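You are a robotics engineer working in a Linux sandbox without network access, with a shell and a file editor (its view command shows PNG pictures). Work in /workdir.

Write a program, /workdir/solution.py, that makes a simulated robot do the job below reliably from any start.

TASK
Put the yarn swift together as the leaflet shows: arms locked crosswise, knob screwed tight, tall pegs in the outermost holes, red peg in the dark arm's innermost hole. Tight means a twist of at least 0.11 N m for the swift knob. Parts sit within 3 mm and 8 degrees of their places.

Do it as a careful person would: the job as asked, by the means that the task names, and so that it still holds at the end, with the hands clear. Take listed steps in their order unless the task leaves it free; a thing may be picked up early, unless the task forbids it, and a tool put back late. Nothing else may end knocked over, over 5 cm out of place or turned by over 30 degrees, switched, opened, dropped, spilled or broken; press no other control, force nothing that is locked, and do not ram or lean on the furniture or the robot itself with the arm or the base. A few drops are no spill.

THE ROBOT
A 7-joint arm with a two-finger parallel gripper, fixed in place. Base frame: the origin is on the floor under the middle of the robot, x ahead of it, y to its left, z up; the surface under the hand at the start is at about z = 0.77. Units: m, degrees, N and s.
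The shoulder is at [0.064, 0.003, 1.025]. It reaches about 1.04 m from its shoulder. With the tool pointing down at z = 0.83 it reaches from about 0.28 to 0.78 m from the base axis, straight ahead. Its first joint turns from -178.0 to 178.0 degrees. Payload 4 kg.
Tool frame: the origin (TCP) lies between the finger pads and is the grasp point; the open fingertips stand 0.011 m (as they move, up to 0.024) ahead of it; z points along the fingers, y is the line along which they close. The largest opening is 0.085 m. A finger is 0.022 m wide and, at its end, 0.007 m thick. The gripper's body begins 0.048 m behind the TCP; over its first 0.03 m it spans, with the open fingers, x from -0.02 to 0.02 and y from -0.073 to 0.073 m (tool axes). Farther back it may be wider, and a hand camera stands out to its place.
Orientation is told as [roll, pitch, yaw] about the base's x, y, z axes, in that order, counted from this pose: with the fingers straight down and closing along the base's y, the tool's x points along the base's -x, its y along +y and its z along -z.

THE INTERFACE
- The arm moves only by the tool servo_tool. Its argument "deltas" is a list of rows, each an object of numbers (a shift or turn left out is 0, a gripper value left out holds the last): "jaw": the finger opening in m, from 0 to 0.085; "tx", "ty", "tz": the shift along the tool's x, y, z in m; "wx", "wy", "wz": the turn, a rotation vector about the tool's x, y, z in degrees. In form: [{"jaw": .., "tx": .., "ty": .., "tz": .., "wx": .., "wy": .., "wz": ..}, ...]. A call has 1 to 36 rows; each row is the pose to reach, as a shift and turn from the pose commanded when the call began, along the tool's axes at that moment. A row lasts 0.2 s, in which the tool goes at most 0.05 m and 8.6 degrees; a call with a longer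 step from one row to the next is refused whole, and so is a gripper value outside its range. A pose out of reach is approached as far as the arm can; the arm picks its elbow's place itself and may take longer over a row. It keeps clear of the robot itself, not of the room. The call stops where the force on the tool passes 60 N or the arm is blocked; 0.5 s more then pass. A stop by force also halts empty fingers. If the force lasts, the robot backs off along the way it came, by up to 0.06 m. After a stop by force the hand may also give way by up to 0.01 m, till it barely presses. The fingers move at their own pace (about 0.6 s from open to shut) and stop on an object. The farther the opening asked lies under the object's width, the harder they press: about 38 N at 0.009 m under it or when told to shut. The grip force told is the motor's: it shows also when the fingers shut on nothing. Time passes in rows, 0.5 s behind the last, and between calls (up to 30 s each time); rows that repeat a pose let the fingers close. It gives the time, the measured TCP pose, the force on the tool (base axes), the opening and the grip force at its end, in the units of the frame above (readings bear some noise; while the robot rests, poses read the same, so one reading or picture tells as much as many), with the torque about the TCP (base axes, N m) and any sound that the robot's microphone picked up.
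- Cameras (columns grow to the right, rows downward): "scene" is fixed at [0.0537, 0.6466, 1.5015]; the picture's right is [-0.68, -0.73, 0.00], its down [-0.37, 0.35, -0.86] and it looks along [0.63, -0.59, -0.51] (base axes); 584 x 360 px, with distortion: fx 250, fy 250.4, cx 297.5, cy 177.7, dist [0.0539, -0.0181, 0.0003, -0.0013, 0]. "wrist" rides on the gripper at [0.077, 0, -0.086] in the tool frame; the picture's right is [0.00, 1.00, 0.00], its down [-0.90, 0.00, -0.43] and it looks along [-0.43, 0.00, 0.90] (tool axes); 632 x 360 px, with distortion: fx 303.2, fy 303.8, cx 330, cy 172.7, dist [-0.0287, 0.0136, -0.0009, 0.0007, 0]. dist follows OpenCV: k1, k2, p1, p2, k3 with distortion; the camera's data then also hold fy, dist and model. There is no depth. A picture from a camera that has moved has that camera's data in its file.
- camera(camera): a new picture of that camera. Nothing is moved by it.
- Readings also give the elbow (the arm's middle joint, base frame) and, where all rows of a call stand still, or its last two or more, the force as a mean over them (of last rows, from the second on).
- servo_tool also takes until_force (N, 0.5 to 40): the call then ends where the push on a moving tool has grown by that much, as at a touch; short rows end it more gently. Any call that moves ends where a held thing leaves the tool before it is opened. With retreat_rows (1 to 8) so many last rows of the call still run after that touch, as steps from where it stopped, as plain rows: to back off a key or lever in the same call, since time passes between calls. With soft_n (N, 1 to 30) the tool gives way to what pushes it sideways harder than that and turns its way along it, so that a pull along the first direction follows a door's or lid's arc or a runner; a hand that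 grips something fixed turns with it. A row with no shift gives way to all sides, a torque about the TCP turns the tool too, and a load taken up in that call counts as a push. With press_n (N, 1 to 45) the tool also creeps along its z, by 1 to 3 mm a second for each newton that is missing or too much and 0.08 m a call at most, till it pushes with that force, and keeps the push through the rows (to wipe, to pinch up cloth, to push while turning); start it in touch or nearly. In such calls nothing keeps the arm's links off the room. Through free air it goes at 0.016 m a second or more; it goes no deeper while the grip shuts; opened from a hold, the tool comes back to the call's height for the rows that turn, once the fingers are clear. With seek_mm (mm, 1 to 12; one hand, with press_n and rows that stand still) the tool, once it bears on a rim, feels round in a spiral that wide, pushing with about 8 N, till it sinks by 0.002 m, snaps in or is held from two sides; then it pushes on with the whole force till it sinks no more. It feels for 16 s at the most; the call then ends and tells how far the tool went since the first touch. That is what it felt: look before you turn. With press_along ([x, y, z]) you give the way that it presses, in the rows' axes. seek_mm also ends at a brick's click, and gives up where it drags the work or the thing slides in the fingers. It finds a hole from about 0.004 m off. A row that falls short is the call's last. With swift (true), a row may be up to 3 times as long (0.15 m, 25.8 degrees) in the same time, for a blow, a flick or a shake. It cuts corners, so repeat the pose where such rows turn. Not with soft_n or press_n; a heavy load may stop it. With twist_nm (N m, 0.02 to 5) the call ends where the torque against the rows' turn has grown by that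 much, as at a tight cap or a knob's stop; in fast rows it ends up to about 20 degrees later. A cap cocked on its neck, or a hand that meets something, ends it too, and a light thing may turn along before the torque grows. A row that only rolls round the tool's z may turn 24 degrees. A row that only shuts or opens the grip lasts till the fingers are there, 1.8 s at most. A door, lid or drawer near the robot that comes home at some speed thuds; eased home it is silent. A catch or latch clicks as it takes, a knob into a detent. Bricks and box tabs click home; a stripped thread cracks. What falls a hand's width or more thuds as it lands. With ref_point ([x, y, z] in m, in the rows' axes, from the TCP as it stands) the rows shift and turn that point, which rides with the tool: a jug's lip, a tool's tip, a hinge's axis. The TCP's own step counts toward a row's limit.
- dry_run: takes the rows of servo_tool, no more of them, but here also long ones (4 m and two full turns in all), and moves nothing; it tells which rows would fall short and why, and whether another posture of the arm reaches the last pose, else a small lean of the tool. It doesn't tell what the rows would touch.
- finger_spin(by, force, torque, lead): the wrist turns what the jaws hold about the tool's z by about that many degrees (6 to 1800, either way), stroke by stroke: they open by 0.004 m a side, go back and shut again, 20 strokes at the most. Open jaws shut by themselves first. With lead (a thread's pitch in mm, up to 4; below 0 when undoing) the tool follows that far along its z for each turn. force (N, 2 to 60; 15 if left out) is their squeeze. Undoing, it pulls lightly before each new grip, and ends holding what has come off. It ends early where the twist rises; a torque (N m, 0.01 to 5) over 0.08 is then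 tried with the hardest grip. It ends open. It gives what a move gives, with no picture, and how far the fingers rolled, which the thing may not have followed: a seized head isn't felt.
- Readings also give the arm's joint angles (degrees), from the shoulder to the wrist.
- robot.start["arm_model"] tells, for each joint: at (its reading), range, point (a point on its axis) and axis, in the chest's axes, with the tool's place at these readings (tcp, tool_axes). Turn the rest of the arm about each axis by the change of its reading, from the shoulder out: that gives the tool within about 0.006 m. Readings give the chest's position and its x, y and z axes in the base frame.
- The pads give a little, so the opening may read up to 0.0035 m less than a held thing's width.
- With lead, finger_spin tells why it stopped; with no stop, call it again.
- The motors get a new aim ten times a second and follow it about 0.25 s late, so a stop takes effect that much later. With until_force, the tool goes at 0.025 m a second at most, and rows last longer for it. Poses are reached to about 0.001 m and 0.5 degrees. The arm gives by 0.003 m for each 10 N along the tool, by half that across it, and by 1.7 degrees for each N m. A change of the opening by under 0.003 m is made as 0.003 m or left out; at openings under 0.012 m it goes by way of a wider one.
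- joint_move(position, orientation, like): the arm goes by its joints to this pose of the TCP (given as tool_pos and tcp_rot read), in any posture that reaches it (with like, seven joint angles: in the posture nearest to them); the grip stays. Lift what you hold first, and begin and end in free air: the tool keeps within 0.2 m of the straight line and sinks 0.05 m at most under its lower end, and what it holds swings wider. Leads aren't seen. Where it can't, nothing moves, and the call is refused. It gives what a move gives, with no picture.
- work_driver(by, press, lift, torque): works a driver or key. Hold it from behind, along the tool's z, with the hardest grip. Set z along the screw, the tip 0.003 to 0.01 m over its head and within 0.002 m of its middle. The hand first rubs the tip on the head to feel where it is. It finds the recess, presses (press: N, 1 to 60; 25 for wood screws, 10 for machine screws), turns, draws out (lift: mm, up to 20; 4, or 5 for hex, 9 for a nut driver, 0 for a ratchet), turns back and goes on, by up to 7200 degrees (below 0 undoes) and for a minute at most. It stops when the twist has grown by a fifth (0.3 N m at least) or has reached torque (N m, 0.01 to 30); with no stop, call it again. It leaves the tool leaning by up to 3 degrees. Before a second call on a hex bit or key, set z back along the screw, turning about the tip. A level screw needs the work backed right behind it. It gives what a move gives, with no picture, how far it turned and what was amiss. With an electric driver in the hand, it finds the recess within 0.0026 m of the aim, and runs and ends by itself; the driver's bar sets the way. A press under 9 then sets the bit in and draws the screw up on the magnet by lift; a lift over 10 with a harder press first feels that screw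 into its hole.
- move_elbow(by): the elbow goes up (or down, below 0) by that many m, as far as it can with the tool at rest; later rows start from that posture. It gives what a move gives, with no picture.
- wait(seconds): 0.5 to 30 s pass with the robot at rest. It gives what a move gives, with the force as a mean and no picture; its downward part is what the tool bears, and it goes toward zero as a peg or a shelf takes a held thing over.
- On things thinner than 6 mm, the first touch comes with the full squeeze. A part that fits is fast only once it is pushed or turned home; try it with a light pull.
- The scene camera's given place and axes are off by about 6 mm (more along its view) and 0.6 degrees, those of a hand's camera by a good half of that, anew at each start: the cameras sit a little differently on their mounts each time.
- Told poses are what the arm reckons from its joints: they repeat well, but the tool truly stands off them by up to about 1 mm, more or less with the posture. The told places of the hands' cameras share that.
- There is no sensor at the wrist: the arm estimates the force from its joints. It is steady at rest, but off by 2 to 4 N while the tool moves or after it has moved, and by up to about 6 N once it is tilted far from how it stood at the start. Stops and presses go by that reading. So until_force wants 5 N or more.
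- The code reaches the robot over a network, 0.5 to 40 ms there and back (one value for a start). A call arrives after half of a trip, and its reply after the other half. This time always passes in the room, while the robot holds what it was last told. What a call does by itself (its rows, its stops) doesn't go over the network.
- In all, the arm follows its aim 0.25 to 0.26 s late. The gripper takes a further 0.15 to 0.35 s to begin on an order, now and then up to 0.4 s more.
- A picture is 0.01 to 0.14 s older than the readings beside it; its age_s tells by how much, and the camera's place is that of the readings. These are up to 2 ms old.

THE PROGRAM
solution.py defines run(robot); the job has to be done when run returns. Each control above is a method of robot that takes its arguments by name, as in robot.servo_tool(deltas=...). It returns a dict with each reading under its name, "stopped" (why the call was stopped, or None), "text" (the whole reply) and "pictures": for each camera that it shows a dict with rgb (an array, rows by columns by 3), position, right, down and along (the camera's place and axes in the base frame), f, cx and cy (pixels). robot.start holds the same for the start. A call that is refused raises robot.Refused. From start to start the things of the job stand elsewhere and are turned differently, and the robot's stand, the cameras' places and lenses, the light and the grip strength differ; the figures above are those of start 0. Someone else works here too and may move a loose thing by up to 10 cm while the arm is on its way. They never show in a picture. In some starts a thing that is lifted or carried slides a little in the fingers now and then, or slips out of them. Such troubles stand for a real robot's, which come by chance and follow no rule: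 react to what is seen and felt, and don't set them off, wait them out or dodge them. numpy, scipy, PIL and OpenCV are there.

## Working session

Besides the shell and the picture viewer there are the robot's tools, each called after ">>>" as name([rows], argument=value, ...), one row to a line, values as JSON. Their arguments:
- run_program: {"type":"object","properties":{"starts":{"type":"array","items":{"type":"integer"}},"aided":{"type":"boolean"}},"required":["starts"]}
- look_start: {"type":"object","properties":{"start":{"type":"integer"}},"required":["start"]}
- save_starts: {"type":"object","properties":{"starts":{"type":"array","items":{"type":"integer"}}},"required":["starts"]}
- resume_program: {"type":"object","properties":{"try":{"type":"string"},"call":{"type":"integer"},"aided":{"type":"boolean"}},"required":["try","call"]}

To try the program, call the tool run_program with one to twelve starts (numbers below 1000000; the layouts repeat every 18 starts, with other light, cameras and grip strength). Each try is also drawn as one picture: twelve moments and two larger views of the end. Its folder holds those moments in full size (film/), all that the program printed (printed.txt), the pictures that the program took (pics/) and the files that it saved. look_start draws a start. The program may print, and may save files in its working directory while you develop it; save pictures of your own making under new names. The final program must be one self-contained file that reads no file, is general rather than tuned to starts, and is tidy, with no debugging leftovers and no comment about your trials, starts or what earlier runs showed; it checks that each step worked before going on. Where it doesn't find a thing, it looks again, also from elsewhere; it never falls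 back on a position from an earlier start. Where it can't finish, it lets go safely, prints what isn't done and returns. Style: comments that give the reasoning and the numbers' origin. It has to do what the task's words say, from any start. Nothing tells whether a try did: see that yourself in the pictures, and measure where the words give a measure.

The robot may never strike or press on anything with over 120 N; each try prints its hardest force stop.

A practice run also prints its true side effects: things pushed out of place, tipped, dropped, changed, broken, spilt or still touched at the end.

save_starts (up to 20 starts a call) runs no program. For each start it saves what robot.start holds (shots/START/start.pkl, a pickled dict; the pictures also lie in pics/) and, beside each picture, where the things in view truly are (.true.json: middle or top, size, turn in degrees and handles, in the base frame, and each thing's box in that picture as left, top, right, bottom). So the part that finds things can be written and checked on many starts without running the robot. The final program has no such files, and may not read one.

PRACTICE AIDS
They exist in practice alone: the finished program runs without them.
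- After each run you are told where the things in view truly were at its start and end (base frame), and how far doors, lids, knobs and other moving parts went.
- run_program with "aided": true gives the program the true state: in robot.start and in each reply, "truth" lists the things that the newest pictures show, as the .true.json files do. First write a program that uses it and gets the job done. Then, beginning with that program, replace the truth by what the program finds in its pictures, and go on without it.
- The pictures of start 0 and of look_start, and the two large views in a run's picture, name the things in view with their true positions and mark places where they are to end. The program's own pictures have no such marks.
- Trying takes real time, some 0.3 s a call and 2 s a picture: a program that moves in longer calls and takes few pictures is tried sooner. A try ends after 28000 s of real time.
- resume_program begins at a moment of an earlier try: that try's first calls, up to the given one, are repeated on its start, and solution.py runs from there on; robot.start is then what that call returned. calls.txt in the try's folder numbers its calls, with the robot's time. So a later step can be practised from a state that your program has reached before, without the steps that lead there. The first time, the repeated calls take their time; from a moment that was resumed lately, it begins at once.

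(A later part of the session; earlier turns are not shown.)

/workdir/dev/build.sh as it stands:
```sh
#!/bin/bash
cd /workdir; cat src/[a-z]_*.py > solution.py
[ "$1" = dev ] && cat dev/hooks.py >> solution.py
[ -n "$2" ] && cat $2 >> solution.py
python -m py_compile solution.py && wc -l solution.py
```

```bash
cd /workdir; dev/build.sh; cmp solution.py dev/final_037.py && echo same; diff -u <(cat src_033/[a-z]_*.py) solution.py | grep -v "^-" | cut -c2- | sed -n 1,215p
```

```text
1466 solution.py
same
++ solution.py	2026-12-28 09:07:48.156918659 +0000
@ -629,6 +629,11 @@
            raise Setback(f"the {lost.name} slipped out of the fingers")
        return reply.get("stopped")

    def bulk(self, jaw=0.0):
        """Points on the hand, opened at least that wide, and in what it holds, in the tool's axes."""
        load = [carry(self.grip, filling(self.held.shape)[::3])] if self.held else []
        return np.vstack([hand_points(max(self.jaw, jaw)), *load])

    def go(self, *goals, step=0.035, jaw=None, rest=1, **stops):
        """Moves through the goals, and tells whether it got there without being stopped."""
        poses = route([self.aim, *goals], step) if goals else [self.aim]
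@ -799,6 +804,9 @@
    def loose(self):
        return [part for part in self.parts if part.seat is None and part is not self.hand.held]

    def has_cross(self):
        return all(part.seat is not None for part in self.parts if part.is_arm)

    def set_seat(self, part, seat):
        part.seat, part.pose = seat, None
        self.swift.shape = Stack([(FOOT, np.eye(4))] + [(p.shape, p.seat) for p in self.parts if p.seat is not None])
@ -817,8 +825,8 @@
        self.backdrop = self.swift.pose[:3, 3] + np.c_[0.21 + 0.7 * up, side, up]

    def behind_swift(self, place):
        """Whether the place lies on or behind the leaflet, whose lower edge is within 0.1 m of the slope's."""
        return np.any((self.backdrop[:, 0] + 0.1 < place[0]) & (np.abs(self.backdrop[:, 1] - place[1]) < 0.01))

    def mark_board(self):
        """The peg board's middle lies 88 mm from the row of tall pegs, on the red peg's side."""
@ -850,10 +858,7 @@
    def travel(self, goal, jaw=None):
        """Goes up, across and down to the goal: as low as is clear, drawing back first where that helps."""
        hand = self.hand
        crowding, least, best = self.crowding(hand.bulk(jaw or 0)), np.inf, None
        start, lowest = hand.aim, max(hand.aim[2, 3], goal[2, 3])
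        for back, climb in itertools.product((0, 0.06, 0.12), np.arange(0, max(1.13 - lowest, 0.01), 0.02)):
            detour = 10 * climb + 3 * back
@ -865,6 +870,18 @@
                    least, best = cost, way
        hand.move(*best, jaw=jaw)

    def sidestep(self):
        """Draws the hand aside where the end of a lying part would otherwise catch under something as it rises."""
        hand = self.hand
        crowding = self.crowding(hand.bulk())

        def cost(shift):
            way = [*np.linspace(0, [*shift, 0], 4), *np.linspace([*shift, 0], [*shift, 0.08], 8)]
            return crowding([frame(step) @ hand.aim for step in way]) + 20 * np.linalg.norm(shift)

        shifts = [length * unit(way) for length in (0, 0.04, 0.08) for way in range(0, 360, 30)]
        hand.move(frame([*min(shifts, key=cost), 0]) @ hand.aim, step=0.015)

    def look_from(self, pose):
        self.travel(pose, jaw=None if self.hand.held else 0.085)
        return self.hand.look()
@ -886,7 +903,7 @@
        pose = fit(views, part.shape, pose, [shift, shift, leeway, lean, lean, 2], others,
                   reaches=(6, 6, 4, 3, 2, 1.5) if leeway else (6, 4, 2, 1.5), axes=frame(centre(part.shape, pose)))
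        score = support(views, part.shape, pose, others) - 0.04 * bool(leeway)    # a freer fit has to be clearly better
        if part.is_peg and toppled(pose) and any(view.shows(pose[:3, 3]) for view in self.before_pegs):
            # On wood of its own colour a peg loses about a quarter of its score. Any batten or board's
            # edge matches as well as that, but those did so before the peg fell.
            score += 0.14 - max(support(self.before_pegs, part.shape, pose), 0)
@ -905,11 +922,11 @@
    def stances(self, part):
        """The poses over the origin in which the part may be met, in groups that differ only in bearing."""
        # An arm looks alike after a half turn and the cross after a quarter, so one such period is searched.
        period = 90 if self.has_cross() else 180
        yaws = self.cross + np.arange(-period / 2, period / 2, 1.5) if part.shape.radius > 0.2 else [0]
        ways = {(part.laid_out, 0)} if part.is_peg else {(part.laid_out, 0), (0, 0)}
        if part.upset:
            ways |= {(part.seated, 0), *itertools.product((0, BOARD, HUB, ARMS_TOP), part.rests)}
        for level, lean in ways:
            # A lying part looks much alike either way round, so no group holds opposite bearings.
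            for group in np.arange(0, 360, 4).reshape(3, -1) if lean % 180 else [yaws]:
@ -935,8 +952,9 @@
        def share_inside(probes):
            return sum(shape.contains(carry(inverse(place), probes)).mean() for shape, place in others)

        # The leaflet's drawings can pass for small parts, and clutter beyond the hand's reach for a lying one.
        middle = points.mean(axis=0)
        if (self.behind_swift(middle) and not part.is_arm) or (toppled(pose) and np.linalg.norm(middle[:2]) > 0.82):
            return False
        # It can neither lie in another thing nor hover.
        if share_inside(points) > 0.02:
@ -986,10 +1004,14 @@
    def leads(self, part, last, wide):
        """Poses near which a missing part is worth a close look.

        From afar a tall peg is faint and glare bleaches an arm, but both are likely to be near their
        kind. What has rolled under the cross shows only through the gaps between its arms.
        """
        if last is not None and part.upset:
            yield last
            if self.has_cross() and self.swift.pose is not None:
                gaps = [self.swift.pose @ frame([*0.18 * unit(yaw), 0]) for yaw in range(45, 360, 90)]
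                yield from sorted(gaps, key=lambda gap: apart(gap, last))[:3]
        if part.shape is TALL_PEG or part.is_arm:
            kind = [p for p in self.loose() if (p.is_peg, p.is_arm) == (part.is_peg, part.is_arm)]
            yield from [p.pose for p in kind if p.pose is not None]
@ -1199,13 +1221,20 @@
        return min(places, key=lambda pose: crowding([pose]) + apart(pose, self.bench.board)
                   + rate(pose @ inverse(grip)) + rate(side_grasp(part, pose, bearing(pose[:3, 2]), SLANT)))

    def best_hold(self, part):
        """(cost, tool pose) of the best way to take the part."""
        rate, failed = self.awkwardness(part), [tool for _, tool in part.misses]
        return min(((rate(tool) + cost + repeats(tool, failed), tool) for tool, cost in holds(part)),
                   key=lambda h: h[0])

    def pick(self, part):
        """Picks the part up, looking at it from just above and once more before the fingers close."""
        hand, bench = self.hand, self.bench
        hand.relax()
        if bench.has_cross() and part.pose[2, 3] < TABLE + HUB:
            self.make_room(part)
        part.upset = True                 # once the hand has been near, it may have fallen
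        _, tool = self.best_hold(part)
        hold = inverse(part.pose) @ tool
        part.misses += ((part.pose, tool),)         # till the fingers hold it
        bench.travel(raised(part.pose @ hold, clear_of(part)), jaw=part.width + PLAY)
@ -1219,6 +1248,50 @@
            raise Setback(f"the fingers did not close on the {part.name}")
        hand.held, hand.grip, part.misses = part, inverse(hand.pose) @ part.pose, ()
        hand.move(raised(hand.aim, 0.04), step=0.015)
        if toppled(part.pose):
            bench.sidestep()

    # -- the cross's bearing

    def cross_misfit(self):
        """A function that rates a bearing: on the diagonal the cross needs least depth, and it should touch nothing."""
        cross = np.vstack([carry(frame(0.06 * UP, yaw), filling(LIGHT_ARM)[::9]) for yaw in (0, 90)])
        seated = [part for part in self.bench.parts if part.seat is not None]
        crowding = self.bench.crowding(cross, but=[self.swift, self.dark_arm, *seated], scale=0.02)
        return lambda yaw: crowding([frame(self.swift.pose[:3, 3], yaw)]) + (wrap(yaw - 45, 90) / 20) ** 2

    def lay_out_cross(self):
        self.bench.cross = min(range(20, 71, 2), key=self.cross_misfit())
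        self.swift.pose = frame(self.swift.pose[:3, 3], self.bench.cross)

    def make_room(self, part):
        """Turns the cross off a part that has got under it, and later back to the diagonal."""
        start, misfit, costs = self.swift.pose, self.cross_misfit(), {}
        for turn in range(-49, 50, 7):
            self.swift.pose = start @ frame(yaw=turn)
            costs[turn] = self.best_hold(part)[0] + misfit(bearing(self.swift.pose[:2, 0])) / 2 + bool(turn)
        self.swift.pose = start
        if turn := min(costs, key=costs.get):
            self.turn_cross(turn)

    def turn_cross(self, turn):
        """Leads the cross round with the fingers as a loose fork, set between two holes of an arm."""
        hand, bench, arm = self.hand, self.bench, self.light_arm

        def arc(side):
            fork = frame([*0.084 * unit(side), arm.seated]) @ grasp(arm, side, 0)
            return [self.swift.pose @ frame(yaw=yaw) @ fork for yaw in np.linspace(0, turn, 8)]

        rate = self.awkwardness(arm)
        side = min(range(0, 360, 90), key=lambda side: sum(map(rate, arc(side))))
        bench.travel(raised(arc(side)[0], clear_of(arm)), jaw=arm.width + 6 * MM)
        bench.follow(self.swift, [hand.look()])
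        # The search for the cross is centred midway, so that it is found wherever the hand is stopped.
        bench.cross = bearing(self.swift.pose[:2, 0]) + turn / 2
        hand.move(raised(arc(side)[0], clear_of(arm)), *arc(side), step=0.01, until_force=10)
        self.swift.pose, bench.cross = self.swift.pose @ frame(yaw=turn), bench.cross + turn / 2
        hand.move(raised(hand.aim, clear_of(arm)), step=0.02)
        bench.follow(self.swift, [hand.look()])

    # -- putting in place

@ -1237,14 +1310,6 @@
            spots = [max(free, key=lambda spot: apart(self.swift.pose @ frame([*spot, 0]), part.pose))]
        return [frame([*spot, part.seated], yaw) for spot in spots for yaw in range(0, 360, 10)]

    def sight(self, part, seat, views):
        """Where the seat is now. The arms have play on the spindle, so a hole is found by its own arm."""
        if not part.is_peg:
```

```bash
cd /workdir && cmp solution.py dev/final_037.py && echo same && wc -l solution.py && python3 -m py_compile solution.py && grep -nE "open\(|pickle|truth|np\.load|imwrite|\.save\(|start [0-9]|TODO|debug" solution.py | head -20; sed -n 1,60p solution.py
```

```text
same
1466 solution.py
"""Puts the yarn swift together in the leaflet's order.

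Onto the foot's spindle go the brass disc, the light arm, the dark arm across it, the white collar
and the knob, which is screwed tight. Then the four tall pegs go into the outermost holes, and the
red peg into an innermost hole of the dark arm.

Things are found by fitting their outlines to the hand camera's pictures. A held part and its seat
are measured in one picture, so the errors of the arm and the camera largely cancel. Each step is
checked; one that fails raises Setback, and the work goes on from a fresh look at the table.

Lengths are in m and angles in degrees, unless a comment says otherwise.
"""

import collections
import contextlib
import copy
import dataclasses
import functools
import itertools

import cv2
import numpy as np
from scipy.ndimage import maximum_filter
from scipy.signal import fftconvolve
from scipy.spatial import cKDTree
from scipy.spatial.transform import Rotation

MM = 0.001
TABLE = 0.77                              # height of the work surface, as given
UP = np.array([0.0, 0.0, 1.0])


# ---------------------------------------------------------------- poses (4 x 4 matrices)

def frame(place=(0, 0, 0), yaw=0.0, pitch=0.0, roll=0.0):
    pose = np.eye(4)
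    pose[:3, :3] = Rotation.from_euler("xyz", [roll, pitch, yaw], degrees=True).as_matrix()
    pose[:3, 3] = place
    return pose


def tool_frame(place, yaw, pitch, roll=0.0):
    """The tool's pose from the robot's angles, which count from fingers straight down."""
    return frame(place, yaw, pitch, roll) @ np.diag([-1.0, 1.0, -1.0, 1.0])


def inverse(pose):
    return np.linalg.inv(pose)


def carry(pose, points):
    """Points that are given in the pose's axes, in the axes that the pose is given in."""
    return np.asarray(points) @ pose[:3, :3].T + pose[:3, 3]


def nudged(pose, change):
    """The pose shifted (m) and turned (rad) along and about its own axes."""
    step = np.eye(4)
    step[:3, 3] = change[:3]
    step[:3, :3] = cv2.Rodrigues(np.array(change[3:], float))[0]
```

>>> run_program(starts=[58,59,60,61,62,63,64,65])

```text
start 58: the program ran to its end; ended at 607 s after 230 calls; force stops 0; side effects: none; picture: runs/039_start58/film.png
truly, at the start (base frame, m): swift foot middle [0.64, 0.046, 0.823], turned -161.0 degrees; brass bearing disc middle [0.635, 0.329, 0.802], turned -90.0 degrees; light swift arm middle [0.637, -0.399, 0.799], turned -6.0 degrees; dark swift arm middle [0.643, -0.333, 0.799], turned -6.0 degrees; white collar middle [0.635, 0.241, 0.801], turned -90.0 degrees; tall swift peg middle [0.492, 0.36, 0.842], turned -90.0 degrees; tall swift peg middle [0.492, 0.31, 0.842], turned -90.0 degrees; tall swift peg middle [0.492, 0.26, 0.842], turned -90.0 degrees; tall swift peg middle [0.492, 0.21, 0.842], turned -90.0 degrees; short red peg middle [0.56, 0.345, 0.812], turned -90.0 degrees; swift knob middle [0.56, 0.265, 0.811], turned -90.0 degrees; peg board middle [0.58, 0.285, 0.783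], turned -90.0 degrees
truly, at the end (base frame, m): swift foot middle [0.64, 0.046, 0.823], turned -165.0 degrees; brass bearing disc middle [0.639, 0.046, 0.826], turned -31.0 degrees; light swift arm middle [0.64, 0.046, 0.841], turned 56.0 degrees; dark swift arm middle [0.64, 0.046, 0.841], turned -34.0 degrees; white collar middle [0.64, 0.046, 0.855], turned -94.0 degrees; tall swift peg middle [0.465, 0.163, 0.895], turned -116.0 degrees; tall swift peg middle [0.757, 0.221, 0.895], turned -114.0 degrees; tall swift peg middle [0.523, -0.128, 0.895], turned -25.0 degrees; tall swift peg middle [0.814, -0.07, 0.895], turned -150.0 degrees; short red peg middle [0.565, 0.096, 0.865], turned -143.0 degrees; swift knob middle [0.64, 0.046, 0.877], turned -74.0 degrees; peg board middle [0.58, 0.285, 0.783], turned -90.0 degrees
The swift is put together.

start 59: the program ran to its end; ended at 710 s after 265 calls; force stops 0; side effects: none; picture: runs/039_start59/film.png
truly, at the start (base frame, m): swift foot middle [0.644, 0.081, 0.823], turned -144.0 degrees; brass bearing disc middle [0.625, 0.45, 0.802], turned -84.0 degrees; light swift arm middle [0.743, -0.328, 0.799], turned 14.0 degrees; dark swift arm middle [0.727, -0.264, 0.799], turned 14.0 degrees; white collar middle [0.635, 0.363, 0.801], turned -84.0 degrees; tall swift peg middle [0.48, 0.465, 0.842], turned -84.0 degrees; tall swift peg middle [0.485, 0.415, 0.842], turned -84.0 degrees; tall swift peg middle [0.491, 0.365, 0.842], turned -84.0 degrees; tall swift peg middle [0.497, 0.316, 0.842], turned -84.0 degrees; short red peg middle [0.549, 0.457, 0.812], turned -84.0 degrees; swift knob middle [0.558, 0.378, 0.811], turned -84.0 degrees; peg board middle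 [0.576, 0.4, 0.783], turned -84.0 degrees
truly, at the end (base frame, m): swift foot middle [0.644, 0.082, 0.823], turned -143.0 degrees; brass bearing disc middle [0.644, 0.082, 0.826], turned -102.0 degrees; light swift arm middle [0.644, 0.082, 0.841], turned 51.0 degrees; dark swift arm middle [0.644, 0.082, 0.841], turned -40.0 degrees; white collar middle [0.644, 0.082, 0.855], turned -71.0 degrees; tall swift peg middle [0.482, 0.216, 0.895], turned -54.0 degrees; tall swift peg middle [0.777, 0.244, 0.895], turned -145.0 degrees; tall swift peg middle [0.511, -0.081, 0.895], turned -14.0 degrees; tall swift peg middle [0.806, -0.052, 0.895], turned 135.0 degrees; short red peg middle [0.575, 0.139, 0.865], turned -156.0 degrees; swift knob middle [0.644, 0.082, 0.877], turned -115.0 degrees
Setback: the knob is no longer where it was.
The swift is put together.

start 60: the program ran to its end; ended at 626 s after 250 calls; force stops 0; side effects: none; picture: runs/039_start60/film.png
truly, at the start (base frame, m): swift foot middle [0.533, 0.096, 0.823], turned -21.0 degrees; brass bearing disc middle [0.584, 0.372, 0.802], turned -91.0 degrees; light swift arm middle [0.599, -0.386, 0.799], turned -7.0 degrees; dark swift arm middle [0.607, -0.32, 0.799], turned -7.0 degrees; white collar middle [0.584, 0.284, 0.801], turned -91.0 degrees; tall swift peg middle [0.442, 0.404, 0.842], turned -91.0 degrees; tall swift peg middle [0.441, 0.354, 0.842], turned -91.0 degrees; tall swift peg middle [0.441, 0.304, 0.842], turned -91.0 degrees; tall swift peg middle [0.44, 0.254, 0.842], turned -91.0 degrees; short red peg middle [0.509, 0.389, 0.812], turned -91.0 degrees; swift knob middle [0.509, 0.309, 0.811], turned -91.0 degrees; peg board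 middle [0.529, 0.329, 0.783], turned -91.0 degrees
truly, at the end (base frame, m): swift foot middle [0.532, 0.096, 0.823], turned -25.0 degrees; brass bearing disc middle [0.532, 0.097, 0.826], turned -33.0 degrees; light swift arm middle [0.533, 0.096, 0.841], turned 60.0 degrees; dark swift arm middle [0.533, 0.096, 0.841], turned -30.0 degrees; white collar middle [0.532, 0.096, 0.855], turned -31.0 degrees; tall swift peg middle [0.351, 0.201, 0.895], turned -103.0 degrees; tall swift peg middle [0.638, 0.278, 0.895], turned -73.0 degrees; tall swift peg middle [0.428, -0.086, 0.895], turned -21.0 degrees; tall swift peg middle [0.715, -0.008, 0.895], turned -91.0 degrees; short red peg middle [0.455, 0.141, 0.865], turned -154.0 degrees; swift knob middle [0.532, 0.096, 0.877], turned -64.0 degrees; peg board middle [0.529, 0.329, 0.783], turned -90.0 degrees
The swift is put together.

start 61: the program ran to its end; ended at 626 s after 243 calls; force stops 0; side effects: none; picture: runs/039_start61/film.png
truly, at the start (base frame, m): swift foot middle [0.506, 0.004, 0.823], turned -23.0 degrees; brass bearing disc middle [0.529, 0.378, 0.802], turned -81.0 degrees; light swift arm middle [0.579, -0.393, 0.799], turned 7.0 degrees; dark swift arm middle [0.571, -0.327, 0.799], turned 7.0 degrees; white collar middle [0.542, 0.291, 0.801], turned -81.0 degrees; tall swift peg middle [0.383, 0.387, 0.842], turned -81.0 degrees; tall swift peg middle [0.391, 0.338, 0.842], turned -81.0 degrees; tall swift peg middle [0.398, 0.288, 0.842], turned -81.0 degrees; tall swift peg middle [0.406, 0.239, 0.842], turned -81.0 degrees; short red peg middle [0.453, 0.383, 0.812], turned -81.0 degrees; swift knob middle [0.465, 0.304, 0.811], turned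 -81.0 degrees; peg board middle [0.481, 0.326, 0.783], turned -81.0 degrees
truly, at the end (base frame, m): swift foot middle [0.506, 0.004, 0.823], turned -23.0 degrees; light swift arm middle [0.506, 0.004, 0.841], turned 48.0 degrees; dark swift arm middle [0.506, 0.004, 0.841], turned -41.0 degrees; white collar middle [0.505, 0.003, 0.855], turned -103.0 degrees; tall swift peg middle [0.349, 0.143, 0.895], turned -105.0 degrees; tall swift peg middle [0.646, 0.16, 0.895], turned -56.0 degrees; tall swift peg middle [0.366, -0.153, 0.895], turned -23.0 degrees; tall swift peg middle [0.663, -0.135, 0.895], turned 56.0 degrees; short red peg middle [0.438, 0.063, 0.865], turned -154.0 degrees; swift knob middle [0.506, 0.004, 0.877], turned -92.0 degrees
The swift is put together.

start 62: the program ran to its end; ended at 676 s after 270 calls; force stops 0; side effects: none; picture: runs/039_start62/film.png
truly, at the start (base frame, m): swift foot middle [0.494, -0.032, 0.823], turned -128.0 degrees; brass bearing disc middle [0.522, 0.37, 0.802], turned -83.0 degrees; light swift arm middle [0.591, -0.385, 0.799], turned 6.0 degrees; dark swift arm middle [0.584, -0.319, 0.799], turned 6.0 degrees; white collar middle [0.533, 0.283, 0.801], turned -83.0 degrees; tall swift peg middle [0.377, 0.384, 0.842], turned -83.0 degrees; tall swift peg middle [0.383, 0.334, 0.842], turned -83.0 degrees; tall swift peg middle [0.389, 0.284, 0.842], turned -83.0 degrees; tall swift peg middle [0.395, 0.235, 0.842], turned -83.0 degrees; short red peg middle [0.446, 0.377, 0.812], turned -83.0 degrees; swift knob middle [0.456, 0.298, 0.811], turned -83.0 degrees; peg board middle [0.473, 0.32, 0.783], turned -83.0 degrees
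truly, at the end (base frame, m): swift foot middle [0.493, -0.083, 0.823], turned -126.0 degrees; light swift arm middle [0.492, -0.083, 0.841], turned 47.0 degrees; dark swift arm middle [0.492, -0.083, 0.841], turned -44.0 degrees; white collar middle [0.493, -0.083, 0.855], turned -107.0 degrees; tall swift peg middle [0.34, 0.062, 0.895], turned -127.0 degrees; tall swift peg middle [0.637, 0.069, 0.895], turned -49.0 degrees; tall swift peg middle [0.348, -0.236, 0.895], turned -38.0 degrees; tall swift peg middle [0.645, -0.227, 0.895], turned -102.0 degrees; short red peg middle [0.427, -0.021, 0.865], turned -159.0 degrees; swift knob middle [0.493, -0.083, 0.877], turned -97.0 degrees
Setback: the foot is no longer where it was.
The swift is put together.

start 63: the program ran to its end; ended at 282 s after 159 calls; force stops 0; side effects: none; picture: runs/039_start63/film.png
truly, at the start (base frame, m): swift foot middle [0.44, 0.033, 0.823], turned -51.0 degrees; brass bearing disc middle [0.485, 0.429, 0.802], turned -90.0 degrees; light swift arm middle [0.61, -0.317, 0.799], turned 4.0 degrees; dark swift arm middle [0.606, -0.251, 0.799], turned 4.0 degrees; white collar middle [0.485, 0.341, 0.801], turned -90.0 degrees; tall swift peg middle [0.342, 0.46, 0.842], turned -90.0 degrees; tall swift peg middle [0.342, 0.41, 0.842], turned -90.0 degrees; tall swift peg middle [0.342, 0.36, 0.842], turned -90.0 degrees; tall swift peg middle [0.342, 0.31, 0.842], turned -90.0 degrees; short red peg middle [0.41, 0.445, 0.812], turned -90.0 degrees; swift knob middle [0.41, 0.365, 0.811], turned -90.0 degrees; arm rest board middle [0.608, -0.284, 0.78], turned -86.0 degrees; yarn swift leaflet middle [0.803, 0.058, 0.903], turned -80.0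 degrees
truly, at the end (base frame, m): swift foot middle [0.44, 0.033, 0.823], turned -51.0 degrees; brass bearing disc middle [0.485, 0.429, 0.802], turned -90.0 degrees; light swift arm middle [0.61, -0.317, 0.799], turned 4.0 degrees; dark swift arm middle [0.606, -0.251, 0.799], turned 4.0 degrees; white collar middle [0.485, 0.341, 0.801], turned -90.0 degrees; tall swift peg middle [0.342, 0.46, 0.842], turned -90.0 degrees; tall swift peg middle [0.342, 0.41, 0.842], turned -90.0 degrees; tall swift peg middle [0.342, 0.36, 0.842], turned -90.0 degrees; tall swift peg middle [0.342, 0.31, 0.842], turned -90.0 degrees; short red peg middle [0.41, 0.445, 0.812], turned -90.0 degrees; swift knob middle [0.41, 0.365, 0.811], turned -90.0 degrees; yarn swift leaflet middle [0.803, 0.058, 0.903], turned -80.0 degrees; peg board middle [0.43, 0.385, 0.783], turned -90.0 degrees; arm rest board middle [0.608, -0.284, 0.78], turned -86.0 degrees
Setback: the foot is no longer where it was.
Setback: the foot is no longer where it was.
Setback: the foot is no longer where it was.
Setback: the foot is no longer where it was.
Setback: the foot is no longer where it was.
Setback: the foot is no longer where it was.
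Not done: put the brass disc in place; put the light arm in place; put the dark arm in place; put the white collar in place; put the knob in place; put the tall peg in place; put the tall peg in place; put the tall peg in place; put the tall peg in place; put the red peg in place; screw the knob tight.

start 64: the program ran to its end; ended at 619 s after 239 calls; force stops 0; side effects: none; picture: runs/039_start64/film.png
truly, at the start (base frame, m): swift foot middle [0.527, -0.016, 0.823], turned 147.0 degrees; brass bearing disc middle [0.579, 0.376, 0.802], turned -89.0 degrees; light swift arm middle [0.605, -0.402, 0.799], turned 6.0 degrees; dark swift arm middle [0.599, -0.336, 0.799], turned 6.0 degrees; white collar middle [0.581, 0.288, 0.801], turned -89.0 degrees; tall swift peg middle [0.436, 0.405, 0.842], turned -89.0 degrees; tall swift peg middle [0.437, 0.355, 0.842], turned -89.0 degrees; tall swift peg middle [0.438, 0.305, 0.842], turned -89.0 degrees; tall swift peg middle [0.439, 0.255, 0.842], turned -89.0 degrees; short red peg middle [0.504, 0.391, 0.811], turned -89.0 degrees; swift knob middle [0.506, 0.311, 0.811], turned -89.0 degrees; arm rest board middle [0.602, -0.369, 0.78], turned -84.0 degrees
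truly, at the end (base frame, m): swift foot middle [0.526, -0.017, 0.823], turned 143.0 degrees; light swift arm middle [0.527, -0.016, 0.841], turned 43.0 degrees; dark swift arm middle [0.527, -0.017, 0.841], turned -47.0 degrees; white collar middle [0.526, -0.016, 0.855], turned -87.0 degrees; tall swift peg middle [0.383, 0.136, 0.895], turned -108.0 degrees; tall swift peg middle [0.681, 0.127, 0.895], turned -80.0 degrees; tall swift peg middle [0.373, -0.159, 0.895], turned -26.0 degrees; tall swift peg middle [0.671, -0.17, 0.895], turned 65.0 degrees; short red peg middle [0.465, 0.049, 0.865], turned -170.0 degrees; swift knob middle [0.526, -0.017, 0.877], turned -106.0 degrees
The swift is put together.

start 65: the program ran to its end; ended at 601 s after 236 calls; force stops 0; side effects: none; picture: runs/039_start65/film.png
truly, at the start (base frame, m): swift foot middle [0.642, 0.102, 0.823], turned -2.0 degrees; brass bearing disc middle [0.63, 0.439, 0.802], turned -88.0 degrees; light swift arm middle [0.638, -0.322, 0.799], turned -13.0 degrees; dark swift arm middle [0.653, -0.258, 0.799], turned -13.0 degrees; white collar middle [0.633, 0.351, 0.801], turned -88.0 degrees; tall swift peg middle [0.485, 0.464, 0.842], turned -88.0 degrees; tall swift peg middle [0.487, 0.415, 0.842], turned -88.0 degrees; tall swift peg middle [0.49, 0.365, 0.842], turned -88.0 degrees; tall swift peg middle [0.492, 0.315, 0.842], turned -88.0 degrees; short red peg middle [0.554, 0.452, 0.811], turned -88.0 degrees; swift knob middle [0.557, 0.372, 0.811], turned -88.0 degrees; peg board middle [0.576, 0.393, 0.783], turned -88.0 degrees
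truly, at the end (base frame, m): swift foot middle [0.642, 0.102, 0.823], turned -3.0 degrees; brass bearing disc middle [0.642, 0.102, 0.826], turned -48.0 degrees; light swift arm middle [0.642, 0.102, 0.841], turned 52.0 degrees; dark swift arm middle [0.642, 0.102, 0.841], turned -38.0 degrees; white collar middle [0.641, 0.102, 0.855], turned -77.0 degrees; tall swift peg middle [0.477, 0.231, 0.895], turned -46.0 degrees; tall swift peg middle [0.773, 0.266, 0.895], turned -151.0 degrees; tall swift peg middle [0.511, -0.063, 0.895], turned -18.0 degrees; tall swift peg middle [0.807, -0.028, 0.895], turned -159.0 degrees; short red peg middle [0.571, 0.157, 0.865], turned -161.0 degrees; swift knob middle [0.642, 0.102, 0.877], turned -95.0 degrees
The swift is put together.
```

View /workdir/runs/039_start63/film.png

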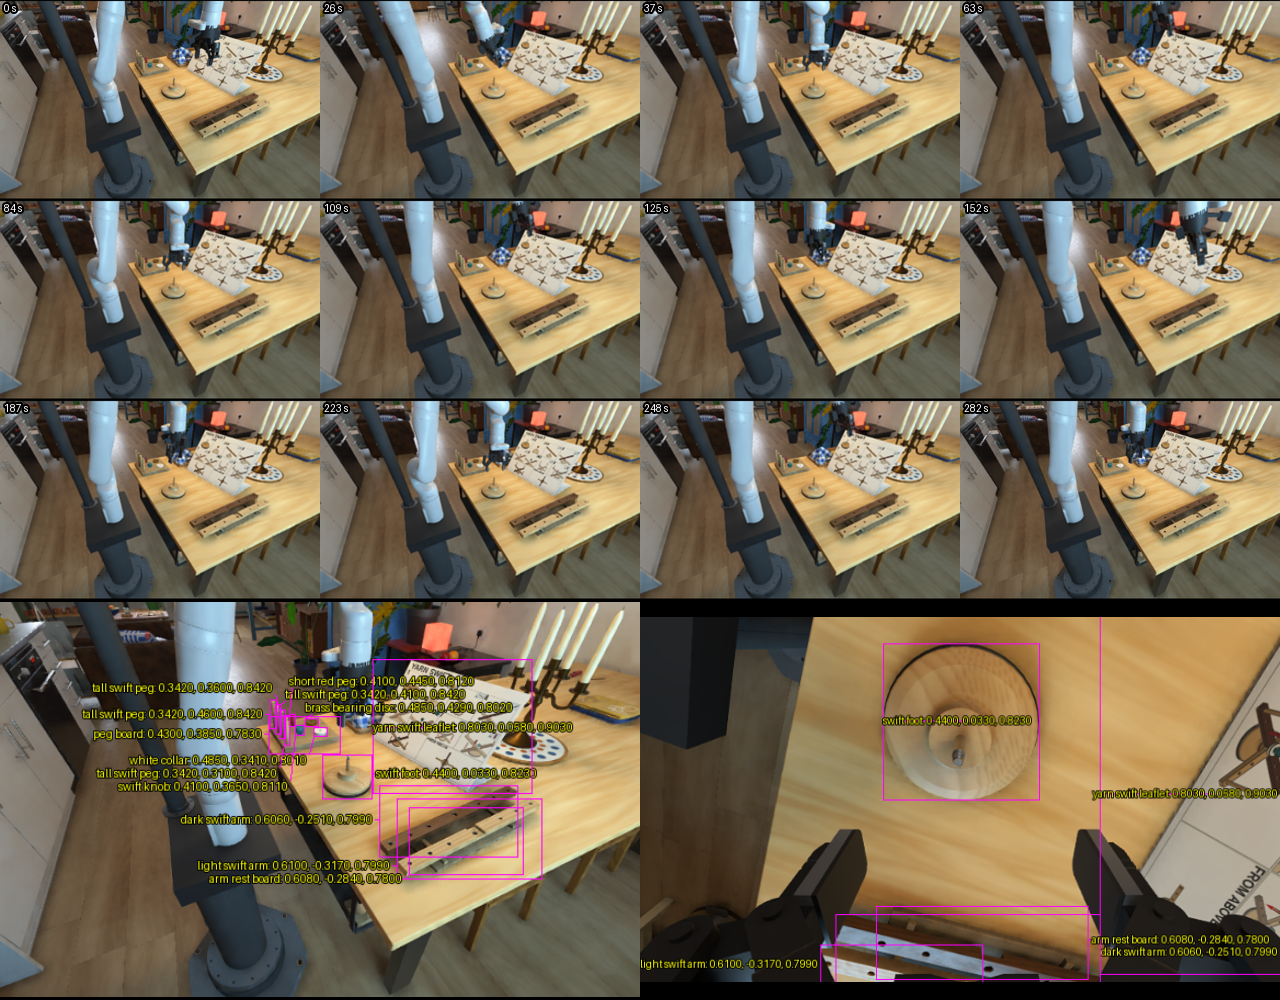

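```bash
cd /workdir && ls runs/039_start63 runs/039_start63/pics | head -80; head -60 runs/039_start63/calls.txt; ls src dev; wc -l src/*; cat dev/build.sh
```

```text
runs/039_start63:
calls.txt
film
film.png
pics
printed.txt
solution.py

runs/039_start63/pics:
000_scene.json
000_scene.png
000_wrist.json
000_wrist.png
005_wrist.json
005_wrist.png
008_wrist.json
008_wrist.png
010_wrist.json
010_wrist.png
013_wrist.json
013_wrist.png
015_wrist.json
015_wrist.png
017_wrist.json
017_wrist.png
020_wrist.json
020_wrist.png
022_wrist.json
022_wrist.png
025_wrist.json
025_wrist.png
027_wrist.json
027_wrist.png
030_wrist.json
030_wrist.png
037_wrist.json
037_wrist.png
040_wrist.json
040_wrist.png
042_wrist.json
042_wrist.png
045_wrist.json
045_wrist.png
047_wrist.json
047_wrist.png
049_wrist.json
049_wrist.png
052_wrist.json
052_wrist.png
054_wrist.json
054_wrist.png
057_wrist.json
057_wrist.png
059_wrist.json
059_wrist.png
062_wrist.json
062_wrist.png
069_wrist.json
069_wrist.png
072_wrist.json
072_wrist.png
074_wrist.json
074_wrist.png
077_wrist.json
077_wrist.png
079_wrist.json
079_wrist.png
081_wrist.json
081_wrist.png
084_wrist.json
084_wrist.png
086_wrist.json
086_wrist.png
088_wrist.json
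088_wrist.png
091_wrist.json
091_wrist.png
093_wrist.json
093_wrist.png
101_wrist.json
1 1.3 s servo_tool
2 9.5 s joint_move
3 13.2 s servo_tool
4 13.2 s camera
5 16.7 s servo_tool
6 16.7 s camera
7 20.2 s servo_tool
8 20.2 s camera
9 26.1 s servo_tool
10 26.1 s camera
11 28.2 s servo_tool
12 28.2 s camera
13 30.1 s servo_tool
14 30.1 s camera
15 32.3 s servo_tool
16 32.3 s camera
17 33.7 s servo_tool
18 33.8 s camera
19 37.5 s servo_tool
20 37.5 s camera
21 41.2 s servo_tool
22 41.2 s camera
23 44.9 s servo_tool
24 44.9 s camera
25 46.3 s servo_tool
26 48.0 s servo_tool
27 49.5 s servo_tool
28 55.4 s joint_move
29 59.1 s servo_tool
30 59.1 s camera
31 62.7 s servo_tool
32 62.7 s camera
33 66.2 s servo_tool
34 66.2 s camera
35 72.0 s servo_tool
36 72.0 s camera
37 74.2 s servo_tool
38 74.2 s camera
39 76.1 s servo_tool
40 76.1 s camera
41 78.4 s servo_tool
42 78.4 s camera
43 79.9 s servo_tool
44 79.9 s camera
45 83.6 s servo_tool
46 83.6 s camera
47 87.3 s servo_tool
48 87.3 s camera
49 91.0 s servo_tool
50 91.0 s camera
51 92.4 s servo_tool
52 94.1 s servo_tool
53 95.6 s servo_tool
54 101.6 s joint_move
55 105.3 s servo_tool
56 105.3 s camera
57 108.8 s servo_tool
58 108.8 s camera
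59 112.3 s servo_tool
60 112.3 s camera
dev:
base.py
base2.py
build.sh
bundle.py
c1.py
c10.py
c11.py
c12.py
c13.py
c14.py
c15.py
c16.py
c17.py
c18.py
c2.py
c3.py
c4.py
c5.py
c6.py
c7.py
c8.py
c9.py
cal
cal0.npy
cal1.npy
col.pkl
collect.py
d1.py
d2.py
d3.py
d4.py
drops.py
e1.py
e10.py
e11.py
e2.py
e3.py
e4.py
e5.py
e6.py
e7.py
e8.py
e9.py
ed.py
ed3.py
ed4.py
expA.py
f1.py
f10.py
f11.py
f12.py
f13.py
f14.py
f15.py
f2.py
f3.py
f4.py
f5.py
f6.py
f7.py
f8.py
f9.py
final_037.py
g1.py
g2.py
g3.py
g4.py
g5.py
g5_0.pkl
g5_1.pkl
g6.py
g7.py
g8.py
g9.py
grip0.pkl
grip1.pkl
gset.py
h1.py
h2.py
h3.pkl
h3.py
h4.py
h5.py
h6.py
h7.py
h8.py
hooks.py
lib.py
ls.py
lying.pkl
m48.npy
m_scene0.png
m_scene1.png
m_wrist0.png
m_wrist1.png
mont.py
pm0.pkl
pm1.pkl
show.py
sol_026.py
stat.py
syn0.pkl
syn1.pkl
t1.py
t2.py
t3.py
tidy1.py
tidy2.py
tr.py
v.png
v2.png
vis0.py
wset.pkl
wset.py
x_drop.py
x_inj.py
x_inj2.py
x_res.py
x_tq.py

src:
a_base.py
b_shapes.py
c_vision.py
d_hand.py
e_bench.py
f_job.py
   94 src/a_base.py
  151 src/b_shapes.py
  282 src/c_vision.py
  180 src/d_hand.py
  356 src/e_bench.py
  403 src/f_job.py
 1466 total
#!/bin/bash
cd /workdir; cat src/[a-z]_*.py > solution.py
[ "$1" = dev ] && cat dev/hooks.py >> solution.py
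[ -n "$2" ] && cat $2 >> solution.py
python -m py_compile solution.py && wc -l solution.py
```

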